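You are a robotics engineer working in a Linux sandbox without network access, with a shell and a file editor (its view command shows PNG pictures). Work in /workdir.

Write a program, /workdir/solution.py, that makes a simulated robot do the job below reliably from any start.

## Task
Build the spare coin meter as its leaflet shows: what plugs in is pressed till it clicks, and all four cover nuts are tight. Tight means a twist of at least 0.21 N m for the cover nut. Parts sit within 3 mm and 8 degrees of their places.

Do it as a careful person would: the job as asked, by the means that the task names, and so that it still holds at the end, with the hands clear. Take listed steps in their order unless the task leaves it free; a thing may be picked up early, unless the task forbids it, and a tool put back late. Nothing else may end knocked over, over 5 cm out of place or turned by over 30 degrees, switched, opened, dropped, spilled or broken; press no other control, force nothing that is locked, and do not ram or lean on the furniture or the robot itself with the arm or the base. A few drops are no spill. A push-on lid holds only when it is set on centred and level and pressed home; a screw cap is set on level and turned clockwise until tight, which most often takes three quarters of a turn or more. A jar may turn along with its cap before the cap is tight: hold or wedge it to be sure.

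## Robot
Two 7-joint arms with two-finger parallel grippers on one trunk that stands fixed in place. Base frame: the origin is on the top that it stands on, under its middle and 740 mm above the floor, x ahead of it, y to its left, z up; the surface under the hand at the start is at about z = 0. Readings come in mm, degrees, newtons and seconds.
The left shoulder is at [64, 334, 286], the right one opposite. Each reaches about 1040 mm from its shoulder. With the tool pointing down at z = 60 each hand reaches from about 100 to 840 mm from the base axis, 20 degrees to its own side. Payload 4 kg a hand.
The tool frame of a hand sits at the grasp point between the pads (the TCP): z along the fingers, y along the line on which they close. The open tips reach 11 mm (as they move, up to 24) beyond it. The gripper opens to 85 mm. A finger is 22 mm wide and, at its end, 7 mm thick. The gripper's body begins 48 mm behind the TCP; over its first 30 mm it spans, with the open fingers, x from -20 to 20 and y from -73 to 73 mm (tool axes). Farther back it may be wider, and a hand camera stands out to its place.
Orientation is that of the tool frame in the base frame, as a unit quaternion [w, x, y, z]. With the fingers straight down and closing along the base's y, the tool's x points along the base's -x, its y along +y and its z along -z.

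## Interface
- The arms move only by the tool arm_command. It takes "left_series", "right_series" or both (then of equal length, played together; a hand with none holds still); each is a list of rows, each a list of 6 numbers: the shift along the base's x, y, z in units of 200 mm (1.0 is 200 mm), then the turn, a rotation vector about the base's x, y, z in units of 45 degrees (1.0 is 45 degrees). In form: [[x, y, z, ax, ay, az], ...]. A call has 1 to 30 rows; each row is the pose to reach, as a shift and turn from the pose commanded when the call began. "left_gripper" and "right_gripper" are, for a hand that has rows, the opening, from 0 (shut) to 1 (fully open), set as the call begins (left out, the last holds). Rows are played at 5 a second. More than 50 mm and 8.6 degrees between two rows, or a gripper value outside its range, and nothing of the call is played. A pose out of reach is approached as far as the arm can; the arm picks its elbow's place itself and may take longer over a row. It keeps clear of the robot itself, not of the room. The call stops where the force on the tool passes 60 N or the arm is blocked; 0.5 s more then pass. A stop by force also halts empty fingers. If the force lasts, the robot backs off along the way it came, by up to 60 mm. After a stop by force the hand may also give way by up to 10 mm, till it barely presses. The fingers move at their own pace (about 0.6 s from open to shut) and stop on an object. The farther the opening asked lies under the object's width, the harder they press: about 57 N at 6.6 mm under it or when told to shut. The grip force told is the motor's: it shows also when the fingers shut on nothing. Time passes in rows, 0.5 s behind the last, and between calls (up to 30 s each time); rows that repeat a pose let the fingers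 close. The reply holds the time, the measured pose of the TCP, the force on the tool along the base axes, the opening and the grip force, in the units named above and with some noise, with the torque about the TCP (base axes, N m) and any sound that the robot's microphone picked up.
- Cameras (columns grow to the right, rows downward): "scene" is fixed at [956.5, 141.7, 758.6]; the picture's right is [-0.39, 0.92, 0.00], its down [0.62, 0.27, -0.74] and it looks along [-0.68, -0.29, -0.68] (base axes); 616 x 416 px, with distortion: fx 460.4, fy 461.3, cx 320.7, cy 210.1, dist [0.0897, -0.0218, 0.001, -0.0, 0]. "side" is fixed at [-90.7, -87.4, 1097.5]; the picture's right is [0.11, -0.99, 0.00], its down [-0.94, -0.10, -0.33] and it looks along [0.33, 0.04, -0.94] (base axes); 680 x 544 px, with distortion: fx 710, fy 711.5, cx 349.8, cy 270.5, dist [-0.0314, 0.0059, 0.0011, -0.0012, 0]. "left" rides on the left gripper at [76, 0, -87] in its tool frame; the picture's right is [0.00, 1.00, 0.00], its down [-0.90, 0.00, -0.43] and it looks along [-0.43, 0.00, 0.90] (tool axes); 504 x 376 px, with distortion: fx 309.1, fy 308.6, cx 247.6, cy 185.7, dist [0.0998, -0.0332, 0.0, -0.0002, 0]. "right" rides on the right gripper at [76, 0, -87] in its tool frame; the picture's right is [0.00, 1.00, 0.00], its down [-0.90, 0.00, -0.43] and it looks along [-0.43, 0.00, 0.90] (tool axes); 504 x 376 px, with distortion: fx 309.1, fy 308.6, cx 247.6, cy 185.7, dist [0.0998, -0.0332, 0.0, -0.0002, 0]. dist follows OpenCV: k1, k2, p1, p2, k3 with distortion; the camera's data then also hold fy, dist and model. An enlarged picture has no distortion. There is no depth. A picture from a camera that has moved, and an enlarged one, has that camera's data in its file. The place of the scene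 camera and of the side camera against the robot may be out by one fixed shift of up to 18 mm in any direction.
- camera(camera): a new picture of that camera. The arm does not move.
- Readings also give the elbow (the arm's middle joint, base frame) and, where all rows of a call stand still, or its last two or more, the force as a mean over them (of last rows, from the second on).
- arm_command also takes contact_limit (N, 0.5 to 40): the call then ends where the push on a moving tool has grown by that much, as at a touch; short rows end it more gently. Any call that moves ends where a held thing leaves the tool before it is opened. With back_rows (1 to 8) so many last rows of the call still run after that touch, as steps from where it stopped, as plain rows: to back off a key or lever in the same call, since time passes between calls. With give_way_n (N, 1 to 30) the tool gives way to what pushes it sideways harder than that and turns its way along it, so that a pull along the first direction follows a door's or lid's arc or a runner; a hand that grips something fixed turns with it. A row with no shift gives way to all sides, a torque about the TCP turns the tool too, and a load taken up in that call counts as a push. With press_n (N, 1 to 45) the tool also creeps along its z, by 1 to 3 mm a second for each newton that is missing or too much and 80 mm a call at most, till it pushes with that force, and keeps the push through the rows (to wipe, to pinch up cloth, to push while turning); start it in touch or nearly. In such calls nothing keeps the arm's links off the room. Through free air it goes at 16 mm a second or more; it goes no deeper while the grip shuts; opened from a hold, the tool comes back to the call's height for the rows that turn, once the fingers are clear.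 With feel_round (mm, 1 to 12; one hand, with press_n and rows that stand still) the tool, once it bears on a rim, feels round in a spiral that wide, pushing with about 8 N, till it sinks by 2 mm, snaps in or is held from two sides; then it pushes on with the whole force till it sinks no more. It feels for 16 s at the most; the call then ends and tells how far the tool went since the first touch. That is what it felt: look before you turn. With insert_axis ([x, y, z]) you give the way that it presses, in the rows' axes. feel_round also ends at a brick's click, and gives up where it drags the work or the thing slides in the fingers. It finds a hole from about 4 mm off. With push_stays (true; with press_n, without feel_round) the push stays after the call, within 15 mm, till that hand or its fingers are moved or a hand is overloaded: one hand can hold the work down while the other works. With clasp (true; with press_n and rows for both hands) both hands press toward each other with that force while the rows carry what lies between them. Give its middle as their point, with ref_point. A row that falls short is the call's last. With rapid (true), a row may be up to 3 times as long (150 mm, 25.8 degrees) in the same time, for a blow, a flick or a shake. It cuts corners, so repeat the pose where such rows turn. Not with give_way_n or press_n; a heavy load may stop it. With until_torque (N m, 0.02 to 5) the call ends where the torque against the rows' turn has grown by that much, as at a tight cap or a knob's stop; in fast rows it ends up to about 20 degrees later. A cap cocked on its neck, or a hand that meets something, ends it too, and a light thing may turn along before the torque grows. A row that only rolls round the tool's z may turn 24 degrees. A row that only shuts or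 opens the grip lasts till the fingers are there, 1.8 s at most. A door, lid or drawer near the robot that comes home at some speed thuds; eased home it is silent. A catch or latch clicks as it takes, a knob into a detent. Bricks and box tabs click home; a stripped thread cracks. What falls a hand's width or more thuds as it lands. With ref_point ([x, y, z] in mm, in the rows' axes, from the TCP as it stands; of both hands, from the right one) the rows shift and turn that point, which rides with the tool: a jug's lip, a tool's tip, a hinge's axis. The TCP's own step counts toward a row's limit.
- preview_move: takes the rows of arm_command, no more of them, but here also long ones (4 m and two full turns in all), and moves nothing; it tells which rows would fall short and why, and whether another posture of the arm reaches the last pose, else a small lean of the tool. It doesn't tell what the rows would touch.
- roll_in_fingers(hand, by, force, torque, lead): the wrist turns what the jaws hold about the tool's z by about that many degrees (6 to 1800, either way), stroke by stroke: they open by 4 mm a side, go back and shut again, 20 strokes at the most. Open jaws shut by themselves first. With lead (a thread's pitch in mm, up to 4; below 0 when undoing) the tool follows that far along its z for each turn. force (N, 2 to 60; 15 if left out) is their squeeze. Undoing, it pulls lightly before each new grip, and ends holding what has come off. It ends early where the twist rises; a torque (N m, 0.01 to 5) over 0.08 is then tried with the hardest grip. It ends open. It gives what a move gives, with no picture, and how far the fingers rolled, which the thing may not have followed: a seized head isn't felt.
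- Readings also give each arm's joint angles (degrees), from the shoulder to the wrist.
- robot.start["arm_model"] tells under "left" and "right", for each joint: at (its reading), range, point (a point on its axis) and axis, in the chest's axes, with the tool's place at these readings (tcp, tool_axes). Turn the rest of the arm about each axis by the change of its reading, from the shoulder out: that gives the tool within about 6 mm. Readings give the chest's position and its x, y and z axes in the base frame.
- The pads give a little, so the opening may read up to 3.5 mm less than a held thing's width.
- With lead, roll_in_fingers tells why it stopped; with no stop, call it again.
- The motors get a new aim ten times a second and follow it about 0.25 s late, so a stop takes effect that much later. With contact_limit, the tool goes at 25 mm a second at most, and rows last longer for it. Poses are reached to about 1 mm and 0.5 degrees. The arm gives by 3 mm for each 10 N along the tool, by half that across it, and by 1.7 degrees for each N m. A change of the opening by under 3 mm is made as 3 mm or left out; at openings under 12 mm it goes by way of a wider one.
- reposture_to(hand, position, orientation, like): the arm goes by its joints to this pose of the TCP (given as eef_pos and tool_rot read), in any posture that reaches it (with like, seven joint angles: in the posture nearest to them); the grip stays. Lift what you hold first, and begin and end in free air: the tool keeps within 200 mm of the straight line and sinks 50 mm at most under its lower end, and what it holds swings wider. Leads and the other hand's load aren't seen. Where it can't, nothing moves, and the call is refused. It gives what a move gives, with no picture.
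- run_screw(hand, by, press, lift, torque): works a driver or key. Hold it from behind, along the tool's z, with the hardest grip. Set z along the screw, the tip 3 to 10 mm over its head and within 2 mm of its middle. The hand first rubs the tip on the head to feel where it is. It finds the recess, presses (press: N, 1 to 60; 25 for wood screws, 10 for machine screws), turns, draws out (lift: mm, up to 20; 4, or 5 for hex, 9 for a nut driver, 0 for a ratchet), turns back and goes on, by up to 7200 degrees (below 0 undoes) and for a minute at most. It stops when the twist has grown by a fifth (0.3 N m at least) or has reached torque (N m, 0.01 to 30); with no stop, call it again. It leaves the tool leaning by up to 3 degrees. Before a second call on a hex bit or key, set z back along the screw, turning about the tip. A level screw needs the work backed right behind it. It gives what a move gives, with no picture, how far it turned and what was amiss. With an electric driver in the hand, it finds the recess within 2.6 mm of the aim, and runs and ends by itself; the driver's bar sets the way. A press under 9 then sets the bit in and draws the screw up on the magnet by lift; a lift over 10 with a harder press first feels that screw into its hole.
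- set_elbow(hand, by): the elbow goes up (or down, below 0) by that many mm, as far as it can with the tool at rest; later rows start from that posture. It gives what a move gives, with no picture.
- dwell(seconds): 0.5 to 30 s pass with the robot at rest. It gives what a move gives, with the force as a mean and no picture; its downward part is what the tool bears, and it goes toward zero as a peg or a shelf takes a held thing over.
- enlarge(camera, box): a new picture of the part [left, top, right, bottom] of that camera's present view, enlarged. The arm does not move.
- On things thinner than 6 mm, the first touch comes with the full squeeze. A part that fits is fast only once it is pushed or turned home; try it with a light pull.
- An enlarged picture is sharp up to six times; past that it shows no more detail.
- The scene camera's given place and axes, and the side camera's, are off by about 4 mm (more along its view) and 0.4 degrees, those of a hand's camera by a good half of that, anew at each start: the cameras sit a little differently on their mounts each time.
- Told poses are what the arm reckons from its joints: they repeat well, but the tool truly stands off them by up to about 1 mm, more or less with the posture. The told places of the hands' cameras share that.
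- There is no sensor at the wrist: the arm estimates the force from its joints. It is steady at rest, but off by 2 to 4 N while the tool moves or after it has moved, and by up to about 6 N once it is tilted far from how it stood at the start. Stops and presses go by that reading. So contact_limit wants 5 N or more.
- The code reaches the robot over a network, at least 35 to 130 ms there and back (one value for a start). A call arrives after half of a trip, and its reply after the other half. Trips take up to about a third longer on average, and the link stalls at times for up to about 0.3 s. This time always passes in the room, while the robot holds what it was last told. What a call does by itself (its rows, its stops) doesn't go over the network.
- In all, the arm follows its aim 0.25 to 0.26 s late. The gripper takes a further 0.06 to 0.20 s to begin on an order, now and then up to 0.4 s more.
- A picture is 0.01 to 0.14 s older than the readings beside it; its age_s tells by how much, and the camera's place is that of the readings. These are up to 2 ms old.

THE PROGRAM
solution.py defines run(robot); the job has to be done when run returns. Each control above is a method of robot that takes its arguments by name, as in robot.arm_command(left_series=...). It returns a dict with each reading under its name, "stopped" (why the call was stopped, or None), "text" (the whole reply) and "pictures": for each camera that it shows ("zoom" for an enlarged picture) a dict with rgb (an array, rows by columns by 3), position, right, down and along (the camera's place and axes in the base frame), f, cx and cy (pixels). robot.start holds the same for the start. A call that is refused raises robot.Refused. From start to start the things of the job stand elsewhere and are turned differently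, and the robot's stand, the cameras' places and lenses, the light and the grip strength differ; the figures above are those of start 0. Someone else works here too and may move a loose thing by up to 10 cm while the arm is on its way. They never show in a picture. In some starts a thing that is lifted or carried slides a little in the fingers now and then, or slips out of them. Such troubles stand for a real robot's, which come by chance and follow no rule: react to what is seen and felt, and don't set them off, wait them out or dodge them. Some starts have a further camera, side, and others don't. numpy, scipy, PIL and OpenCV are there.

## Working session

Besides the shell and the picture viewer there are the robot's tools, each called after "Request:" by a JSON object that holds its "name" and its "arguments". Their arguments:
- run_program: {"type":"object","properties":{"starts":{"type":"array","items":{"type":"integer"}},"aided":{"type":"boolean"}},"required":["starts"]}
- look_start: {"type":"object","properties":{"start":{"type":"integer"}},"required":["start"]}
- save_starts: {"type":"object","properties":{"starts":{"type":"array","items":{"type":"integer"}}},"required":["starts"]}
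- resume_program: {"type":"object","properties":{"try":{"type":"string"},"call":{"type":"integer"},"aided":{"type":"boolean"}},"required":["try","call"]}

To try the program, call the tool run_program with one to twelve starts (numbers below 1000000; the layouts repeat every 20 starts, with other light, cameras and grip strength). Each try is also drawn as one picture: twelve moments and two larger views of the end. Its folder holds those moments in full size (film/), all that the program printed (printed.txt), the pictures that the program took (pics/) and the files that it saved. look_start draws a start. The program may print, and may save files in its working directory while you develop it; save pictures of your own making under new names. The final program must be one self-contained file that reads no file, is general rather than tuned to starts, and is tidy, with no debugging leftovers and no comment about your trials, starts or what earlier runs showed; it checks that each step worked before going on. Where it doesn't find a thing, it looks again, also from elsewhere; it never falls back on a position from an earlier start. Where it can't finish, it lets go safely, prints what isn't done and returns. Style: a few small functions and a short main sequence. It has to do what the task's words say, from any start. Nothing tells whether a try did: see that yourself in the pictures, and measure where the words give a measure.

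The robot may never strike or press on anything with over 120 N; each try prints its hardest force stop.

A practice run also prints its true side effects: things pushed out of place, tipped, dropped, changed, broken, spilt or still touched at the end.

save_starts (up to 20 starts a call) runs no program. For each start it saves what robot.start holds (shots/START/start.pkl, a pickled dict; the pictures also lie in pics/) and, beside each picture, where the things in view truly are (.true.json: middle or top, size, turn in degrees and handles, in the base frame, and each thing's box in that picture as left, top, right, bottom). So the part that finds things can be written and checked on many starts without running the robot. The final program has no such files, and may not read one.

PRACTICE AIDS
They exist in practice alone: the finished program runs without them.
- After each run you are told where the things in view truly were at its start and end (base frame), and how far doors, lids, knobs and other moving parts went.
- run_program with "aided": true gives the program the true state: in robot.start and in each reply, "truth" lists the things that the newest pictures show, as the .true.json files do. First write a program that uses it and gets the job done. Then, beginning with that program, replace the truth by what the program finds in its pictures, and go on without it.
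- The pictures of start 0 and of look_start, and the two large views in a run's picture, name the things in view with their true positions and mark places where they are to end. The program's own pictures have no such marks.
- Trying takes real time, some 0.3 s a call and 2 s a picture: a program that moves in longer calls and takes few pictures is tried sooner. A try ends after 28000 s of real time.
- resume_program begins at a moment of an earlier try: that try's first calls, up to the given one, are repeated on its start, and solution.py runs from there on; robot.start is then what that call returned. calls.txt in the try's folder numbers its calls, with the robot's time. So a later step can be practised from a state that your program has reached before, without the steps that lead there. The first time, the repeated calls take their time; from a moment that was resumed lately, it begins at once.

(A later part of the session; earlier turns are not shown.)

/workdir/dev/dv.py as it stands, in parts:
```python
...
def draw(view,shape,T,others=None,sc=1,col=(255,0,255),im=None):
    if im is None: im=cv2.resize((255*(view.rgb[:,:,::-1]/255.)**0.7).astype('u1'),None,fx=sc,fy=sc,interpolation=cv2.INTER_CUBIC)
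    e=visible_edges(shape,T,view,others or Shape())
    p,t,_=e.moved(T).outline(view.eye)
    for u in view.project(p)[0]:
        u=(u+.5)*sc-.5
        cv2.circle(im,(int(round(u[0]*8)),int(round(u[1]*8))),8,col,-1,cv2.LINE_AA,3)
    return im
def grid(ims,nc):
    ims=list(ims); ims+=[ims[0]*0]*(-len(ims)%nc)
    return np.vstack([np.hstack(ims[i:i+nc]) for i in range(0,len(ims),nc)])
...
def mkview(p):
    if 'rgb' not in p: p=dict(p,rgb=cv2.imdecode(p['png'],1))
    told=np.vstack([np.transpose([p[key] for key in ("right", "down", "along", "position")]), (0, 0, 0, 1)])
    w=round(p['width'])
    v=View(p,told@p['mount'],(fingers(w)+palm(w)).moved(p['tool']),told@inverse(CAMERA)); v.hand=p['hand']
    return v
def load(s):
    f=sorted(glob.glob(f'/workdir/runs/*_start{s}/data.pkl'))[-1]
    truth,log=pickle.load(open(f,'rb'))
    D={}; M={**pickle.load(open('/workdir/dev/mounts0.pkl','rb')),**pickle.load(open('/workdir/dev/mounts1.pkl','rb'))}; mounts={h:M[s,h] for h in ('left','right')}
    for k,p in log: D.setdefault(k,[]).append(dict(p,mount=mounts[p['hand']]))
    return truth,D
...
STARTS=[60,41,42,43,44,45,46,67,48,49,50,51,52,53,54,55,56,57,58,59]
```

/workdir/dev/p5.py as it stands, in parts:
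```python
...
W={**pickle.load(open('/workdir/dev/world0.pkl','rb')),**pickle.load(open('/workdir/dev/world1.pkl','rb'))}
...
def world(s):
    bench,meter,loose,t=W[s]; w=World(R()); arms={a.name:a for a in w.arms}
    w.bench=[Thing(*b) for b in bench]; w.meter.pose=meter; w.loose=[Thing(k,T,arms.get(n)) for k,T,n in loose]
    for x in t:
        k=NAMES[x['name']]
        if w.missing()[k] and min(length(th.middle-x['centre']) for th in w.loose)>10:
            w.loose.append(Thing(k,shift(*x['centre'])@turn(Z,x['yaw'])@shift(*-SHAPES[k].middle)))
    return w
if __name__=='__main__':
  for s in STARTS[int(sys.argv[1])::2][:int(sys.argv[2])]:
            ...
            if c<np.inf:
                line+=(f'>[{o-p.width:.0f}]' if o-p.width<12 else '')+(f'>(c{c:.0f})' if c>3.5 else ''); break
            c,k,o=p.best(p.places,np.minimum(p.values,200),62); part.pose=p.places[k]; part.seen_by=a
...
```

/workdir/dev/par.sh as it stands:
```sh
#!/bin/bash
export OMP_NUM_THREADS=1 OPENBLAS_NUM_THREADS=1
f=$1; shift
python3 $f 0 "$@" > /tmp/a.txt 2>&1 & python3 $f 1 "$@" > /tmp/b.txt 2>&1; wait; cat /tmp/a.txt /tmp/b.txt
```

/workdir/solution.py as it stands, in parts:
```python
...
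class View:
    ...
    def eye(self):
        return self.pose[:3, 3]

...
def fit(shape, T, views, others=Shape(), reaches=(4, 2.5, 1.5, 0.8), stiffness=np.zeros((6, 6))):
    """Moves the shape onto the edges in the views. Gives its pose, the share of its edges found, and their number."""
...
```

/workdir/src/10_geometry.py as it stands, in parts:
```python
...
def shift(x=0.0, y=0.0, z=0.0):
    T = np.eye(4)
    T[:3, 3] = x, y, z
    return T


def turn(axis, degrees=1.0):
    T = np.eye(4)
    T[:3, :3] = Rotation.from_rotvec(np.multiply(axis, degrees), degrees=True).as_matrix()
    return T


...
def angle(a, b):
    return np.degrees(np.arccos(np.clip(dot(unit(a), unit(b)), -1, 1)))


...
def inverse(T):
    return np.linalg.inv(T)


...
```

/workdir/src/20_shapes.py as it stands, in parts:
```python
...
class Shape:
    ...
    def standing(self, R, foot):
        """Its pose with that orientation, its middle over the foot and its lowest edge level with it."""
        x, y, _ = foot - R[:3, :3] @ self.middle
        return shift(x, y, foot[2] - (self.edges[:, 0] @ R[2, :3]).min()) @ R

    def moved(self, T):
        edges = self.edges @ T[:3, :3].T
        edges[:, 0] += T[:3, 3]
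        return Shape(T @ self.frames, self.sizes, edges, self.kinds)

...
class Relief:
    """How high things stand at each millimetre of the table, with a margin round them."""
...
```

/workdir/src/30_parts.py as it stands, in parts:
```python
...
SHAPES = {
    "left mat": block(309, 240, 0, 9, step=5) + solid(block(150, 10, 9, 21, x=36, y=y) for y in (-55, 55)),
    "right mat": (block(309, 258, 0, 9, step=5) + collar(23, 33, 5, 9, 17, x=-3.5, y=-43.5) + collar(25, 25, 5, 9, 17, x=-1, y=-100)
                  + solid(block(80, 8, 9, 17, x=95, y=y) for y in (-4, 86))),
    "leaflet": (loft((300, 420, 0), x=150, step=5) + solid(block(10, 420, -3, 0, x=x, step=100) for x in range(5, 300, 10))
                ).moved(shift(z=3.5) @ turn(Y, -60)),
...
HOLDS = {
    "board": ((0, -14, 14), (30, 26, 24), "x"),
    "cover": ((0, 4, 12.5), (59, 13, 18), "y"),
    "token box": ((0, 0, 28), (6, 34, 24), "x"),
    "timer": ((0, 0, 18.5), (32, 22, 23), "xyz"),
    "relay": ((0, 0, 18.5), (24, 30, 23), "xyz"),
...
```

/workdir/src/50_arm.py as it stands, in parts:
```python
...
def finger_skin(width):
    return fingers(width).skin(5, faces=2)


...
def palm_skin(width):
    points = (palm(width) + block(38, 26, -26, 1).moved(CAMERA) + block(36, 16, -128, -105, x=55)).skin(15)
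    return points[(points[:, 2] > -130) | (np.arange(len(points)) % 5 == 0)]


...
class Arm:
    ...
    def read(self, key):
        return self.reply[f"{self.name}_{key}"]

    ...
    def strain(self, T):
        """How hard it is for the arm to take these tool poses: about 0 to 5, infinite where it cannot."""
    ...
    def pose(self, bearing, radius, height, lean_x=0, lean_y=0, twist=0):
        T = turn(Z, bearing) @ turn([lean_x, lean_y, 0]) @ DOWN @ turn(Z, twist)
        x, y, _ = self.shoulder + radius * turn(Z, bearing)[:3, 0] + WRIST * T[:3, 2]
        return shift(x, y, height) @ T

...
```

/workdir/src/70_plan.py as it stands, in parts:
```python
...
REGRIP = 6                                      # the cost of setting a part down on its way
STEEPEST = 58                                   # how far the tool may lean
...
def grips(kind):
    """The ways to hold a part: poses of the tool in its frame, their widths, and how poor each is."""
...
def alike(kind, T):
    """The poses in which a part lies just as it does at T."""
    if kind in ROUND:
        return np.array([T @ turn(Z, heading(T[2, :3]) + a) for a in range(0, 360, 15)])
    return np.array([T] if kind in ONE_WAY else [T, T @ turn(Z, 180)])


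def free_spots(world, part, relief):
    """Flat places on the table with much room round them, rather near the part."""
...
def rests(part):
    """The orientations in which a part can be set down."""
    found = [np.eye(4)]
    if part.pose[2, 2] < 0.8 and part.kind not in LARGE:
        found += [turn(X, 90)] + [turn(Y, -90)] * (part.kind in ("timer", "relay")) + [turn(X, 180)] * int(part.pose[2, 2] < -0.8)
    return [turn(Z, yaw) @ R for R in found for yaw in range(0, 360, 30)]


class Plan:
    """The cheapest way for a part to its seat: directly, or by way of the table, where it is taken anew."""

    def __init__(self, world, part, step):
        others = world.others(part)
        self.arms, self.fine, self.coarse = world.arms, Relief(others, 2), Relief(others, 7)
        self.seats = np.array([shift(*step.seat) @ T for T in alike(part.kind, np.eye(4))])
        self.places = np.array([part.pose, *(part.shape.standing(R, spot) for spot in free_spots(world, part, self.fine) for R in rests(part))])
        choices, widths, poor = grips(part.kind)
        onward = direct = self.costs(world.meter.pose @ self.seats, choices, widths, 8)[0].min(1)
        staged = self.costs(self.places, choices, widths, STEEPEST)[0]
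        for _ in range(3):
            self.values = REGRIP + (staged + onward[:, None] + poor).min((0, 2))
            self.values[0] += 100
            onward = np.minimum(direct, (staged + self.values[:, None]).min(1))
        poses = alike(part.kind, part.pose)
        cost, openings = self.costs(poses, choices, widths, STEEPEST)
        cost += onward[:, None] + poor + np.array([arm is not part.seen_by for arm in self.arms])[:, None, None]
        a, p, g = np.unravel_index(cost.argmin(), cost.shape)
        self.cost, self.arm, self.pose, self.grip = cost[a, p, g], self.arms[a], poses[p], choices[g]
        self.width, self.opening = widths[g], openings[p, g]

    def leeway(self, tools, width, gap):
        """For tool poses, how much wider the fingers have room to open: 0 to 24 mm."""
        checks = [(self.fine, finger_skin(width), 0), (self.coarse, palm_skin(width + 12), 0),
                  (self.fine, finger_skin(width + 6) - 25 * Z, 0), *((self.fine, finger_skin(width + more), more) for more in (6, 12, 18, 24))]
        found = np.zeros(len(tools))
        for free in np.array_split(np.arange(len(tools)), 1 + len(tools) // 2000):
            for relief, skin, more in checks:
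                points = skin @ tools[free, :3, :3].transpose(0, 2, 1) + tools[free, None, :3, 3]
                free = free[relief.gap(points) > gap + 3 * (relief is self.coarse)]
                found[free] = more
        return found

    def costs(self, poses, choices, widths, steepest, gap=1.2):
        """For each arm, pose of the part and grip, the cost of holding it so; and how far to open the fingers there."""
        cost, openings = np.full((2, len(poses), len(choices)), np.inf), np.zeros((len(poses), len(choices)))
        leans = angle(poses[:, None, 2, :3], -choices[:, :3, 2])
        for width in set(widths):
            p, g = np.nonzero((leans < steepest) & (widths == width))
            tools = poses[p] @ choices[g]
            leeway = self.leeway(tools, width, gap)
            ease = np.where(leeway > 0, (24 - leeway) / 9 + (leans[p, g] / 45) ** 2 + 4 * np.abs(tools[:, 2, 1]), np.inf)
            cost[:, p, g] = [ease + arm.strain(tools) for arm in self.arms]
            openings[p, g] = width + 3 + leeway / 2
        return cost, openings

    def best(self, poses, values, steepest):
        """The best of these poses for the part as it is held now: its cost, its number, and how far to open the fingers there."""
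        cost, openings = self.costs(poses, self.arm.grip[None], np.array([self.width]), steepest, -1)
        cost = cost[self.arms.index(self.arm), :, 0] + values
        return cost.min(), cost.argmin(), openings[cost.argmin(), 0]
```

```bash
cd /workdir && python3 - <<'E'
s=open('src/70_plan.py').read()
a=s.index('class Plan:')
s=s[:a]+'''class Plan:
    """The cheapest way for a part to its seat: directly, or by way of the table, where it is taken anew."""

    def __init__(self, world, part, step):
        others = world.others(part)
        self.arms, self.reliefs = world.arms, {margin: Relief(others, margin) for margin in (1, 2, 7)}
        self.seats = shift(*step.seat) @ alike(part.kind, np.eye(4))
        spots = free_spots(world, part, self.reliefs[2])
        self.places = np.array([part.pose, *(part.shape.standing(R, spot) for spot in spots for R in rests(part))])
        choices, widths, poor = grips(part.kind)
        onward = direct = self.costs(world.meter.pose @ self.seats, choices, widths, 8, True)[0].min(1)
        staged = self.costs(self.places, choices, widths, STEEPEST)[0]
        for _ in range(3):
            self.values = REGRIP + (staged + onward[:, None] + poor).min((0, 2))
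            self.values[0] += 100
            onward = np.minimum(direct, (staged + self.values[:, None]).min(1))
        poses = alike(part.kind, part.pose)
        cost, openings = self.costs(poses, choices, widths, STEEPEST)
        cost += onward[:, None] + poor + np.array([arm is not part.seen_by for arm in self.arms])[:, None, None]
        a, p, g = np.unravel_index(cost.argmin(), cost.shape)
        self.cost, self.arm, self.pose, self.grip = cost[a, p, g], self.arms[a], poses[p], choices[g]
        self.width, self.opening = widths[g], openings[p, g]

    def leeway(self, tools, width, tight):
        """For tool poses, how much wider the fingers have room to open: up to 24 mm, and 0 where the hand does not fit."""
        near, gap = (self.reliefs[1], -1) if tight else (self.reliefs[2], 1.2)
        checks = [(near, finger_skin(width), gap, 0), (self.reliefs[7], palm_skin(width + 12), gap + 3, int(tight)),
                  (near, finger_skin(width + 3) - 25 * Z, gap, 3 * tight), *((near, finger_skin(width + e), gap, e) for e in (6, 12, 18, 24))]
        found = np.zeros(len(tools))
        for free in np.array_split(np.arange(len(tools)), 1 + len(tools) // 2000):
            for relief, skin, least, leeway in checks:
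                free = free[relief.gap(skin @ tools[free, :3, :3].transpose(0, 2, 1) + tools[free, None, :3, 3]) > least]
                found[free] = leeway
        return found

    def costs(self, poses, choices, widths, steepest, tight=False):
        """For each arm, pose of the part and grip, the cost of holding it so; and how far to open the fingers there."""
        cost, openings = np.full((2, len(poses), len(choices)), np.inf), np.zeros((len(poses), len(choices)))
        leans = angle(poses[:, None, 2, :3], -choices[:, :3, 2])
        for width in set(widths):
            p, g = np.nonzero((leans < steepest) & (widths == width))
            tools = poses[p] @ choices[g]
            leeway = self.leeway(tools, width, tight)
            ease = np.where(leeway > 0, 24 / (leeway + 1) + (leans[p, g] / 45) ** 2 + 4 * np.abs(tools[:, 2, 1]), np.inf)
            cost[:, p, g] = [ease + arm.strain(tools) for arm in self.arms]
            openings[p, g] = width + np.maximum(3 + leeway / 2, 4)
        return cost, openings

    def best(self, poses, values, steepest):
        """The best of these poses for the part as it is held now: its cost, its number, and how far to open the fingers there."""
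        cost, openings = self.costs(poses, self.arm.grip[None], np.array([self.width]), steepest, True)
        cost = cost[self.arms.index(self.arm), :, 0] + values
        return cost.min(), cost.argmin(), openings[cost.argmin(), 0]
'''
open('src/70_plan.py','w').write(s)
s=open('dev/p5.py').read()
s=s.replace("    return w\n","""    for th in w.loose:
        if th.kind in('mouthpiece','cap') and th.pose[2,2]<-.5:
            b=shift(*HOLDS[th.kind][0]); th.pose=th.pose@b@turn(X,180)@inverse(b)
    return w
""").replace("if c>3.5","if c>5")
open('dev/p5.py','w').write(s)
E
timeout 570 dev/par.sh dev/p5.py 10
```

```text
0: boa R0 tim R7>50 R0 rel R20>20 R50>40 R0 dis L40>50 L0>[6] fus !!NOGRIP sen R41>50 R0 chu R1 tok R0 cov L0 nut R0 nut R1 nut L40>40 L0 nut L30>30 L0 mou !!NOGRIP cap R28>30 R0 [1.6 4. ]
2: boa R1 tim R20>20 R40>50 R50>40 R0 rel R10>10 R40[9]>50 R0 dis R32>30 R40>50 R0>[6] fus R0>0 R40>50 R0>[4]>(c7) sen R2>0 L50>40 L0 chu R22 tok R0 cov L0 nut L2>20 L0 nut R1 nut L1 nut L30>30 L0 mou L0 cap L1 [1.6 4.5]
4: boa R1 tim L0 rel R0 dis R9>10 R40>50 R0>[6] fus R0>0 R40>50 R0>[4]>(c6) sen R40>50 R0 chu R0 tok R1 cov L0 nut L1 nut R2 nut L20>20 L0 nut L26>40 L0 mou L0 cap L0 [1.2 2.7]
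6: boa L3 tim R5>20 L40>50 L0 rel R1>0 R40>50 R0 dis L40(s3)>50 L0>[6] fus R10>10 R40>50 R0>[4]>(c7) sen !!NOGRIP chu R5 tok R1 cov L1 nut R5>40 R0 nut L21>20 L0 nut L20>20 L0 nut L30>30 L0 mou L2 cap L1 [1.5 3.9]
8: boa L1 tim R0 rel R1>0 L40>50 L0 dis R40>50 R0>[6] fus L40>50 L0>[4]>(c6) sen R39[9]>50 R0 chu R0 tok R1 cov L0 nut L0>0 R0 nut R1 nut L30>30 L0 nut L22>20 L0 mou L2>40 L0 cap L1 [1.3 3.6]
10: boa L1 tim R40[6]>50 R0 rel R9>10 R40>50 R0 dis R50>40 R0>[6] fus R0>0 L40>50 L0>[4]>(c6) sen !!NOGRIP chu R0 tok R2 cov L1 nut R5>20 R0 nut R1 nut L31>30 L0 nut L10>20 L0 mou L0 cap R0 [1.4 3.7]
12: boa L0 tim R9>10 L40(s3)>50 R0 rel L39[9](s3)>50 R0 dis R10>10 R40>50 R0>[6] fus !!NOGRIP sen R30>30 R50>40 R0 chu R0 tok R1 cov L0 nut L21>40 L0 nut R0 nut L41>40 L0 nut L40>40 L0 mou L0 cap L1 [1.4 3.4]
14: boa R2 tim R10>10 R40>50 R0 rel R16>30 R40>50 R0 dis R40>50 R0>[6] fus R0>0 R40>50 R0>[4]>(c7) sen R0 chu R0 tok R1 cov L0 nut L0 nut R1 nut L0 nut L21>20 L0 mou R1 cap L1 [1.4 3.8]
16: boa R1 tim R39>50 R0 rel R0>0 R50>40 R0 dis R40>50 R0>[6] fus R42>50 L0>[4]>(c6) sen R8>10 R40>50 R0 chu R0 tok R2 cov L0 nut L0 nut R1 nut L30>30 L0 nut L45>30 R0 mou R25>50 R0 cap L1 [1.5 3.8]
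18: boa R1 tim L39>50 L0 rel L34>50 L0 dis R47[9]>40 R0>[6] fus R0>0 R40>50 R0>[4]>(c7) sen R5>10 R40>50 R0 chu R0 tok R0 cov L0 nut R1 nut R1 nut R1(s3) nut L21>20 L0 mou L0 cap L1 [1.4 4. ]
1: boa R1 tim R0 rel R0 dis L11>10 L40>50 L0>[6] fus R0>0 L40>50 L0>[4]>(c6) sen R1 chu R1 tok L1 cov L0 nut R0 nut R1 nut L20>20 L0 nut L41>40 L0 mou L1 cap L2 [1.3 2.5]
3: boa L3 tim R0 rel R0 dis R0>0 R40>50 R0>[6] fus R0>[4]>(c7) sen R40>50 R0 chu R10>10 R50>40 R0 tok L2 cov L1 nut R0>40 R0 nut L20>20 L0 nut L39>40 L0 nut L0 mou L0 cap L0 [1.3 2.8]
5: boa R0 tim R1[9]>0 L40>50 L0 rel R1>0 R50>40 R0 dis R10>10 L40>50 L0>[6] fus R40>50 R0>[6] sen L39>50 L0 chu R0 tok R2 cov L0 nut L19>30 L0 nut R2 nut L22>20 L0 nut R1(s4) mou L3>40 L0 cap L1 [1.5 3.9]
7: boa R10 tim L0 rel R40[9]>50 L50>40 L0 dis L40>50 R0>[6] fus R40>50 R0>[4]>(c6) sen R41>50 R0 chu R1 tok R0 cov L1 nut L0 nut R0 nut L20>20 L0 nut L20>20 L0 mou R24>40 R0 cap L1 [1.4 4.8]
9: boa R0 tim L0 rel R39>50 L0 dis R0>[6] fus R25>20 R40>50 R0>[6] sen R41>50 R0 chu R0 tok R0 cov L1 nut L0 nut R1 nut L21>20 L0 nut R6>50 R0 mou R28>20 R40>50 R0 cap L1 [1.3 3.7]
11: boa R1 tim R20>20 R40>50 L0 rel R1>0 L40>50 L0 dis L6>[6] fus R0>0 L40>50 L0>[4]>(c6) sen R6>10 R50>40 R0 chu R0 tok R0 cov L0 nut L24>40 L0 nut R0 nut R1 nut L40>40 L0 mou L0 cap L0 [1.5 3.6]
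13: boa R1 tim L0 rel R19>20 R40>50 R0 dis R40(s3)>50 R0>[6] fus R41>50 R0>[4]>(c6) sen R9>10 R40>50 R0 chu R0 tok R1 cov L0 nut L21>30 L0 nut R1 nut R0 nut L40>40 L0 mou L0 cap R40>40 R0 [1.3 3.7]
15: boa R0 tim R40>50 R0 rel R10>10 R40>50 L0 dis R50>40 R0>[6] fus R0>[4]>(c6) sen R41>50 R0 chu R0 tok R0 cov L1 nut L1 nut R1 nut R2 nut L32>30 R0 mou L0 cap L1 [1.4 3.5]
17: boa R0 tim R10>10 R40>50 R0 rel R20>20 R50>40 R0 dis R40>50 R0>[6] fus R0>[4]>(c6) sen R1>0 R40>50 R0 chu R0 tok R1 cov L0 nut L1 nut R0 nut R1 nut L40>40 R0 mou R2 cap L1 [1.6 3.7]
19: boa L1 tim R1 rel R0[6]>0 L40>50 L0 dis R1>0 R40>50 R0>[6] fus R11[6]>10 L40>50 L0>[4]>(c6) sen R1>0 L40>50 L0 chu R0 tok L1 cov L0 nut R0 nut L21>20 L0 nut L21>20 L0 nut L1 mou L1>20 L0 cap L1 [1.3 3.4]
```

```bash
cd /workdir && cat > dev/p6.py <<'E'
__name__='x'
exec(open('/workdir/dev/p5.py').read())
ims=[]
for s,kind in ((60,'fuse'),(52,'fuse'),(46,'sensor'),(50,'sensor'),(60,'mouthpiece')):
    w=world(s); t,D=load(s); k=[k for k in D if k[0]==kind][0]; V=[mkview(p) for p in D[k]]
    part=[th for th in w.loose if th.kind==kind][0]; print(s,kind,part.middle,part.pose[:3,:3].T.round(2).tolist())
    for v in V[:3]:
        im=draw(v,part.shape,part.pose)
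        for th in w.bench+[w.meter]+w.loose:
            if th is not part: im=draw(v,th.shape,th.pose,im=im,col=(0,255,255))
        ims.append(im)
    ims+=[ims[0]*0]*(3-len(V))
cv2.imwrite('/workdir/dev/m.png',cv2.resize(grid(ims,3),None,fx=.8,fy=.8,interpolation=cv2.INTER_AREA))
E
python3 dev/p6.py
```

```text
60 fuse [ 254.23 -129.93    7.11] [[0.0, 0.01, 1.0], [0.3, 0.95, -0.01], [-0.95, 0.3, -0.0]]
52 fuse [ 249.79 -121.97    6.98] [[-0.04, -0.01, 1.0], [-0.31, 0.95, 0.0], [-0.95, -0.31, -0.04]]
46 sensor [ 393.7  -175.88   15.13] [[1.0, 0.06, 0.0], [0.0, -0.05, -1.0], [-0.06, 1.0, -0.05]]
50 sensor [347.92  24.21  10.07] [[-0.89, -0.45, -0.0], [-0.11, 0.22, 0.97], [-0.44, 0.86, -0.25]]
60 mouthpiece [ 155.78 -345.86   14.68] [[0.73, -0.54, 0.42], [0.46, 0.84, 0.28], [-0.5, -0.01, 0.86]]
```

View /workdir/dev/m.png

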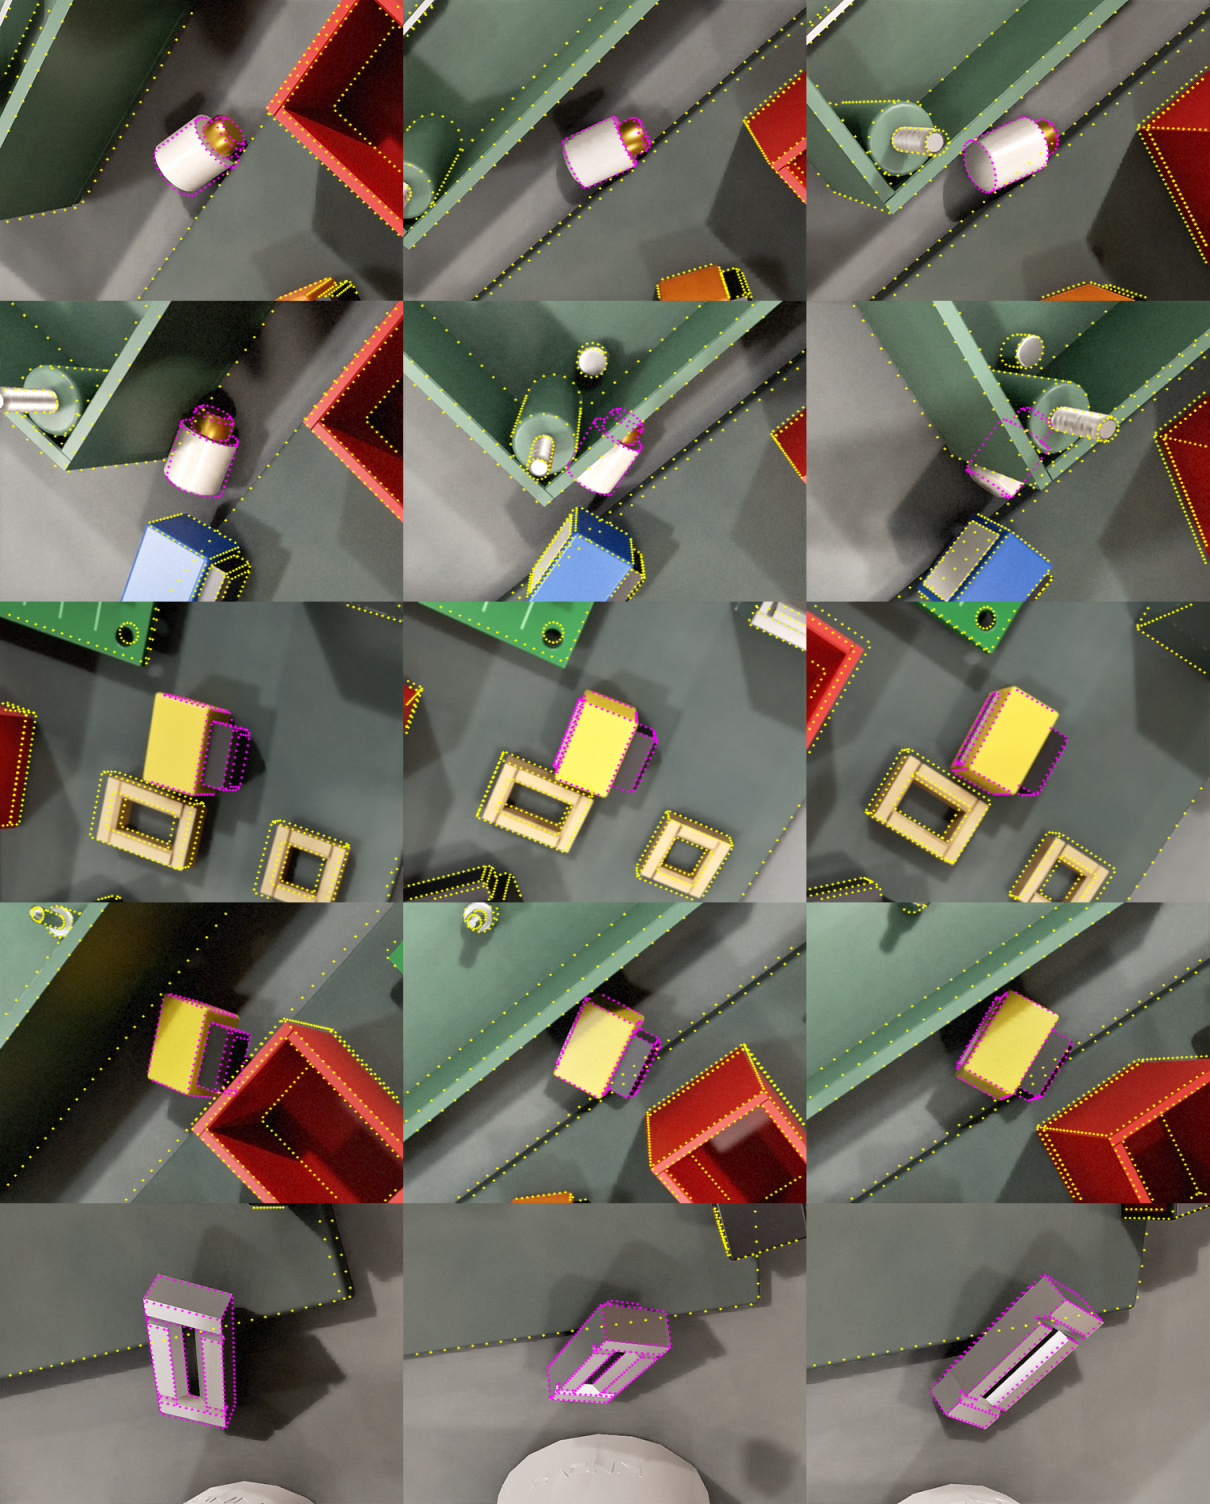

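```bash
cd /workdir && cat > dev/p7.py <<'E'
__name__='x'
exec(open('/workdir/dev/p5.py').read())
M={**pickle.load(open('/workdir/dev/mounts0.pkl','rb')),**pickle.load(open('/workdir/dev/mounts1.pkl','rb'))}
for s in STARTS:
    bench,meter,loose,t=W[s]; line=f'{s%20:2}'
    for h in ('left','right'):
        z=[]
        for k,T,n in loose:
            if k not in LARGE and (k=='nut')==(h=='left'):
                low=SHAPES[k].moved(T).edges[:,0,2].min(); z.append(low-(9 if low>4 else 0))
        line+=f' {h} {np.median(z):5.1f} +-{np.std(z):.1f} mount {M[s,h][:3,3].round(1)}'.ljust(52)
    print(line, ' '.join(f'{T[2,3]:.1f}' for k,T,n in loose if k in LARGE), [round(b[1][2,3],1) for b in bench])
E
python3 dev/p7.py | sed 's/np.float64//g'
```

```text
 0 left  -0.5 +-0.3 mount [-1.3 -3.2 -0.4]             right  -1.7 +-0.5 mount [-2.5 -0.8  5.4]            21.4 17.2 7.6 [(-0.2), (-0.2), (-0.0)]
 1 left  -1.0 +-0.2 mount [ 1.  -3.   2.4]             right  -1.9 +-0.9 mount [-0.8 -2.5  3.6]            20.1 18.0 3.1 [(-0.1), (0.0), (-0.0)]
 2 left  -0.6 +-0.1 mount [-0.2  0.2  2. ]             right  -1.0 +-0.4 mount [0.7 0.3 5.5]               20.5 19.2 10.8 [(-0.0), (0.0), (-0.0)]
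 3 left  -0.9 +-0.2 mount [ 0.4 -0.4 -4.3]             right  -1.4 +-0.4 mount [1.1 1.1 2.7]               20.4 20.4 9.6 [(-0.1), (-0.3), (-0.0)]
 4 left  -0.9 +-0.3 mount [ 0.3  1.6 -0.8]             right  -1.1 +-0.3 mount [-1.1  3.  -6.5]            21.1 15.7 3.4 [(-0.1), (-0.2), (-0.0)]
 5 left  -0.9 +-0.2 mount [ 3.5  1.1 -1.9]             right  -1.0 +-0.2 mount [1.9 0.  4.6]               20.9 18.0 9.4 [(-0.0), (0.1), (-0.0)]
 6 left  -0.9 +-0.3 mount [ 0.2 -0.4 -1.4]             right  -2.2 +-1.1 mount [-1.2  1.5 -1.7]            19.5 18.4 8.8 [(-0.0), (-0.0), (0.0)]
 7 left   0.0 +-0.2 mount [-1.3 -2.6  4.2]             right  -1.4 +-0.4 mount [3.2 1.9 1.8]               20.8 12.0 6.6 [(-0.1), (-0.2), (0.0)]
 8 left  -0.8 +-0.2 mount [0.7 0.1 4.2]                right  -1.9 +-0.3 mount [-0.8  1.3 -1.9]            22.5 18.3 9.2 [(-0.1), (-0.1), (0.0)]
 9 left  -0.6 +-0.5 mount [-0.5  1.   0.3]             right  -1.0 +-0.5 mount [-0.4 -1.9 -0.8]            21.2 16.5 6.9 [(-0.0), (-0.2), (0.0)]
10 left  -1.0 +-0.2 mount [-0.1  0.2 -2.8]             right  -1.2 +-0.4 mount [ 0.4  1.8 -1.1]            19.0 18.1 8.9 [(-0.0), (0.0), (0.0)]
11 left  -0.6 +-0.2 mount [0.3 0.7 3.2]                right  -1.3 +-0.4 mount [-0.7  0.   5.4]            20.9 15.6 6.6 [(-0.1), (-0.1), (-0.0)]
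12 left  -1.2 +-0.2 mount [ 2.7  0.9 -0.1]             right  -1.6 +-0.4 mount [-0.5  0.8  0.8]            20.2 16.0 7.1 [(-0.0), (-0.1), (0.0)]
13 left  -0.8 +-0.3 mount [ 0.9 -0.1 -0.8]             right  -0.9 +-0.3 mount [ 0.9  0.5 -1.4]            20.3 16.3 7.5 [(-0.1), (-0.1), (0.0)]
14 left  -0.9 +-0.3 mount [-2.2 -2.3 -0.5]             right  -1.3 +-0.5 mount [ 1.2  0.9 -1.8]            20.9 16.8 5.2 [(-0.1), (-0.1), (-0.0)]
15 left  -1.7 +-0.2 mount [ 1.1  1.  -2.9]             right  -1.1 +-0.4 mount [-1.8  0.7  3.3]            20.4 16.9 8.1 [(-0.1), (-0.1), (-0.0)]
16 left  -1.2 +-0.3 mount [ 1.6 -0.2 -0.3]             right  -0.7 +-0.4 mount [ 1.6 -0.8 -2.3]            20.7 16.8 6.4 [(-0.1), (-0.1), (-0.0)]
17 left  -0.6 +-0.1 mount [ 0.8 -0.1  0.5]             right  -1.0 +-0.3 mount [ 2.6 -2.2 -1.4]            21.0 17.7 8.3 [(0.0), (-0.1), (0.0)]
18 left  -0.6 +-0.1 mount [-0.3  0.2 -3.8]             right  -0.8 +-0.5 mount [-1.2 -0.4  0.9]            21.4 16.5 6.5 [(-0.1), (-0.1), (0.0)]
19 left  -1.3 +-0.5 mount [-0.1  0.5  0.8]             right  -1.3 +-0.4 mount [-1.5  2.6 -1. ]            20.5 17.1 8.1 [(-0.1), (-0.3), (-0.0)]
```

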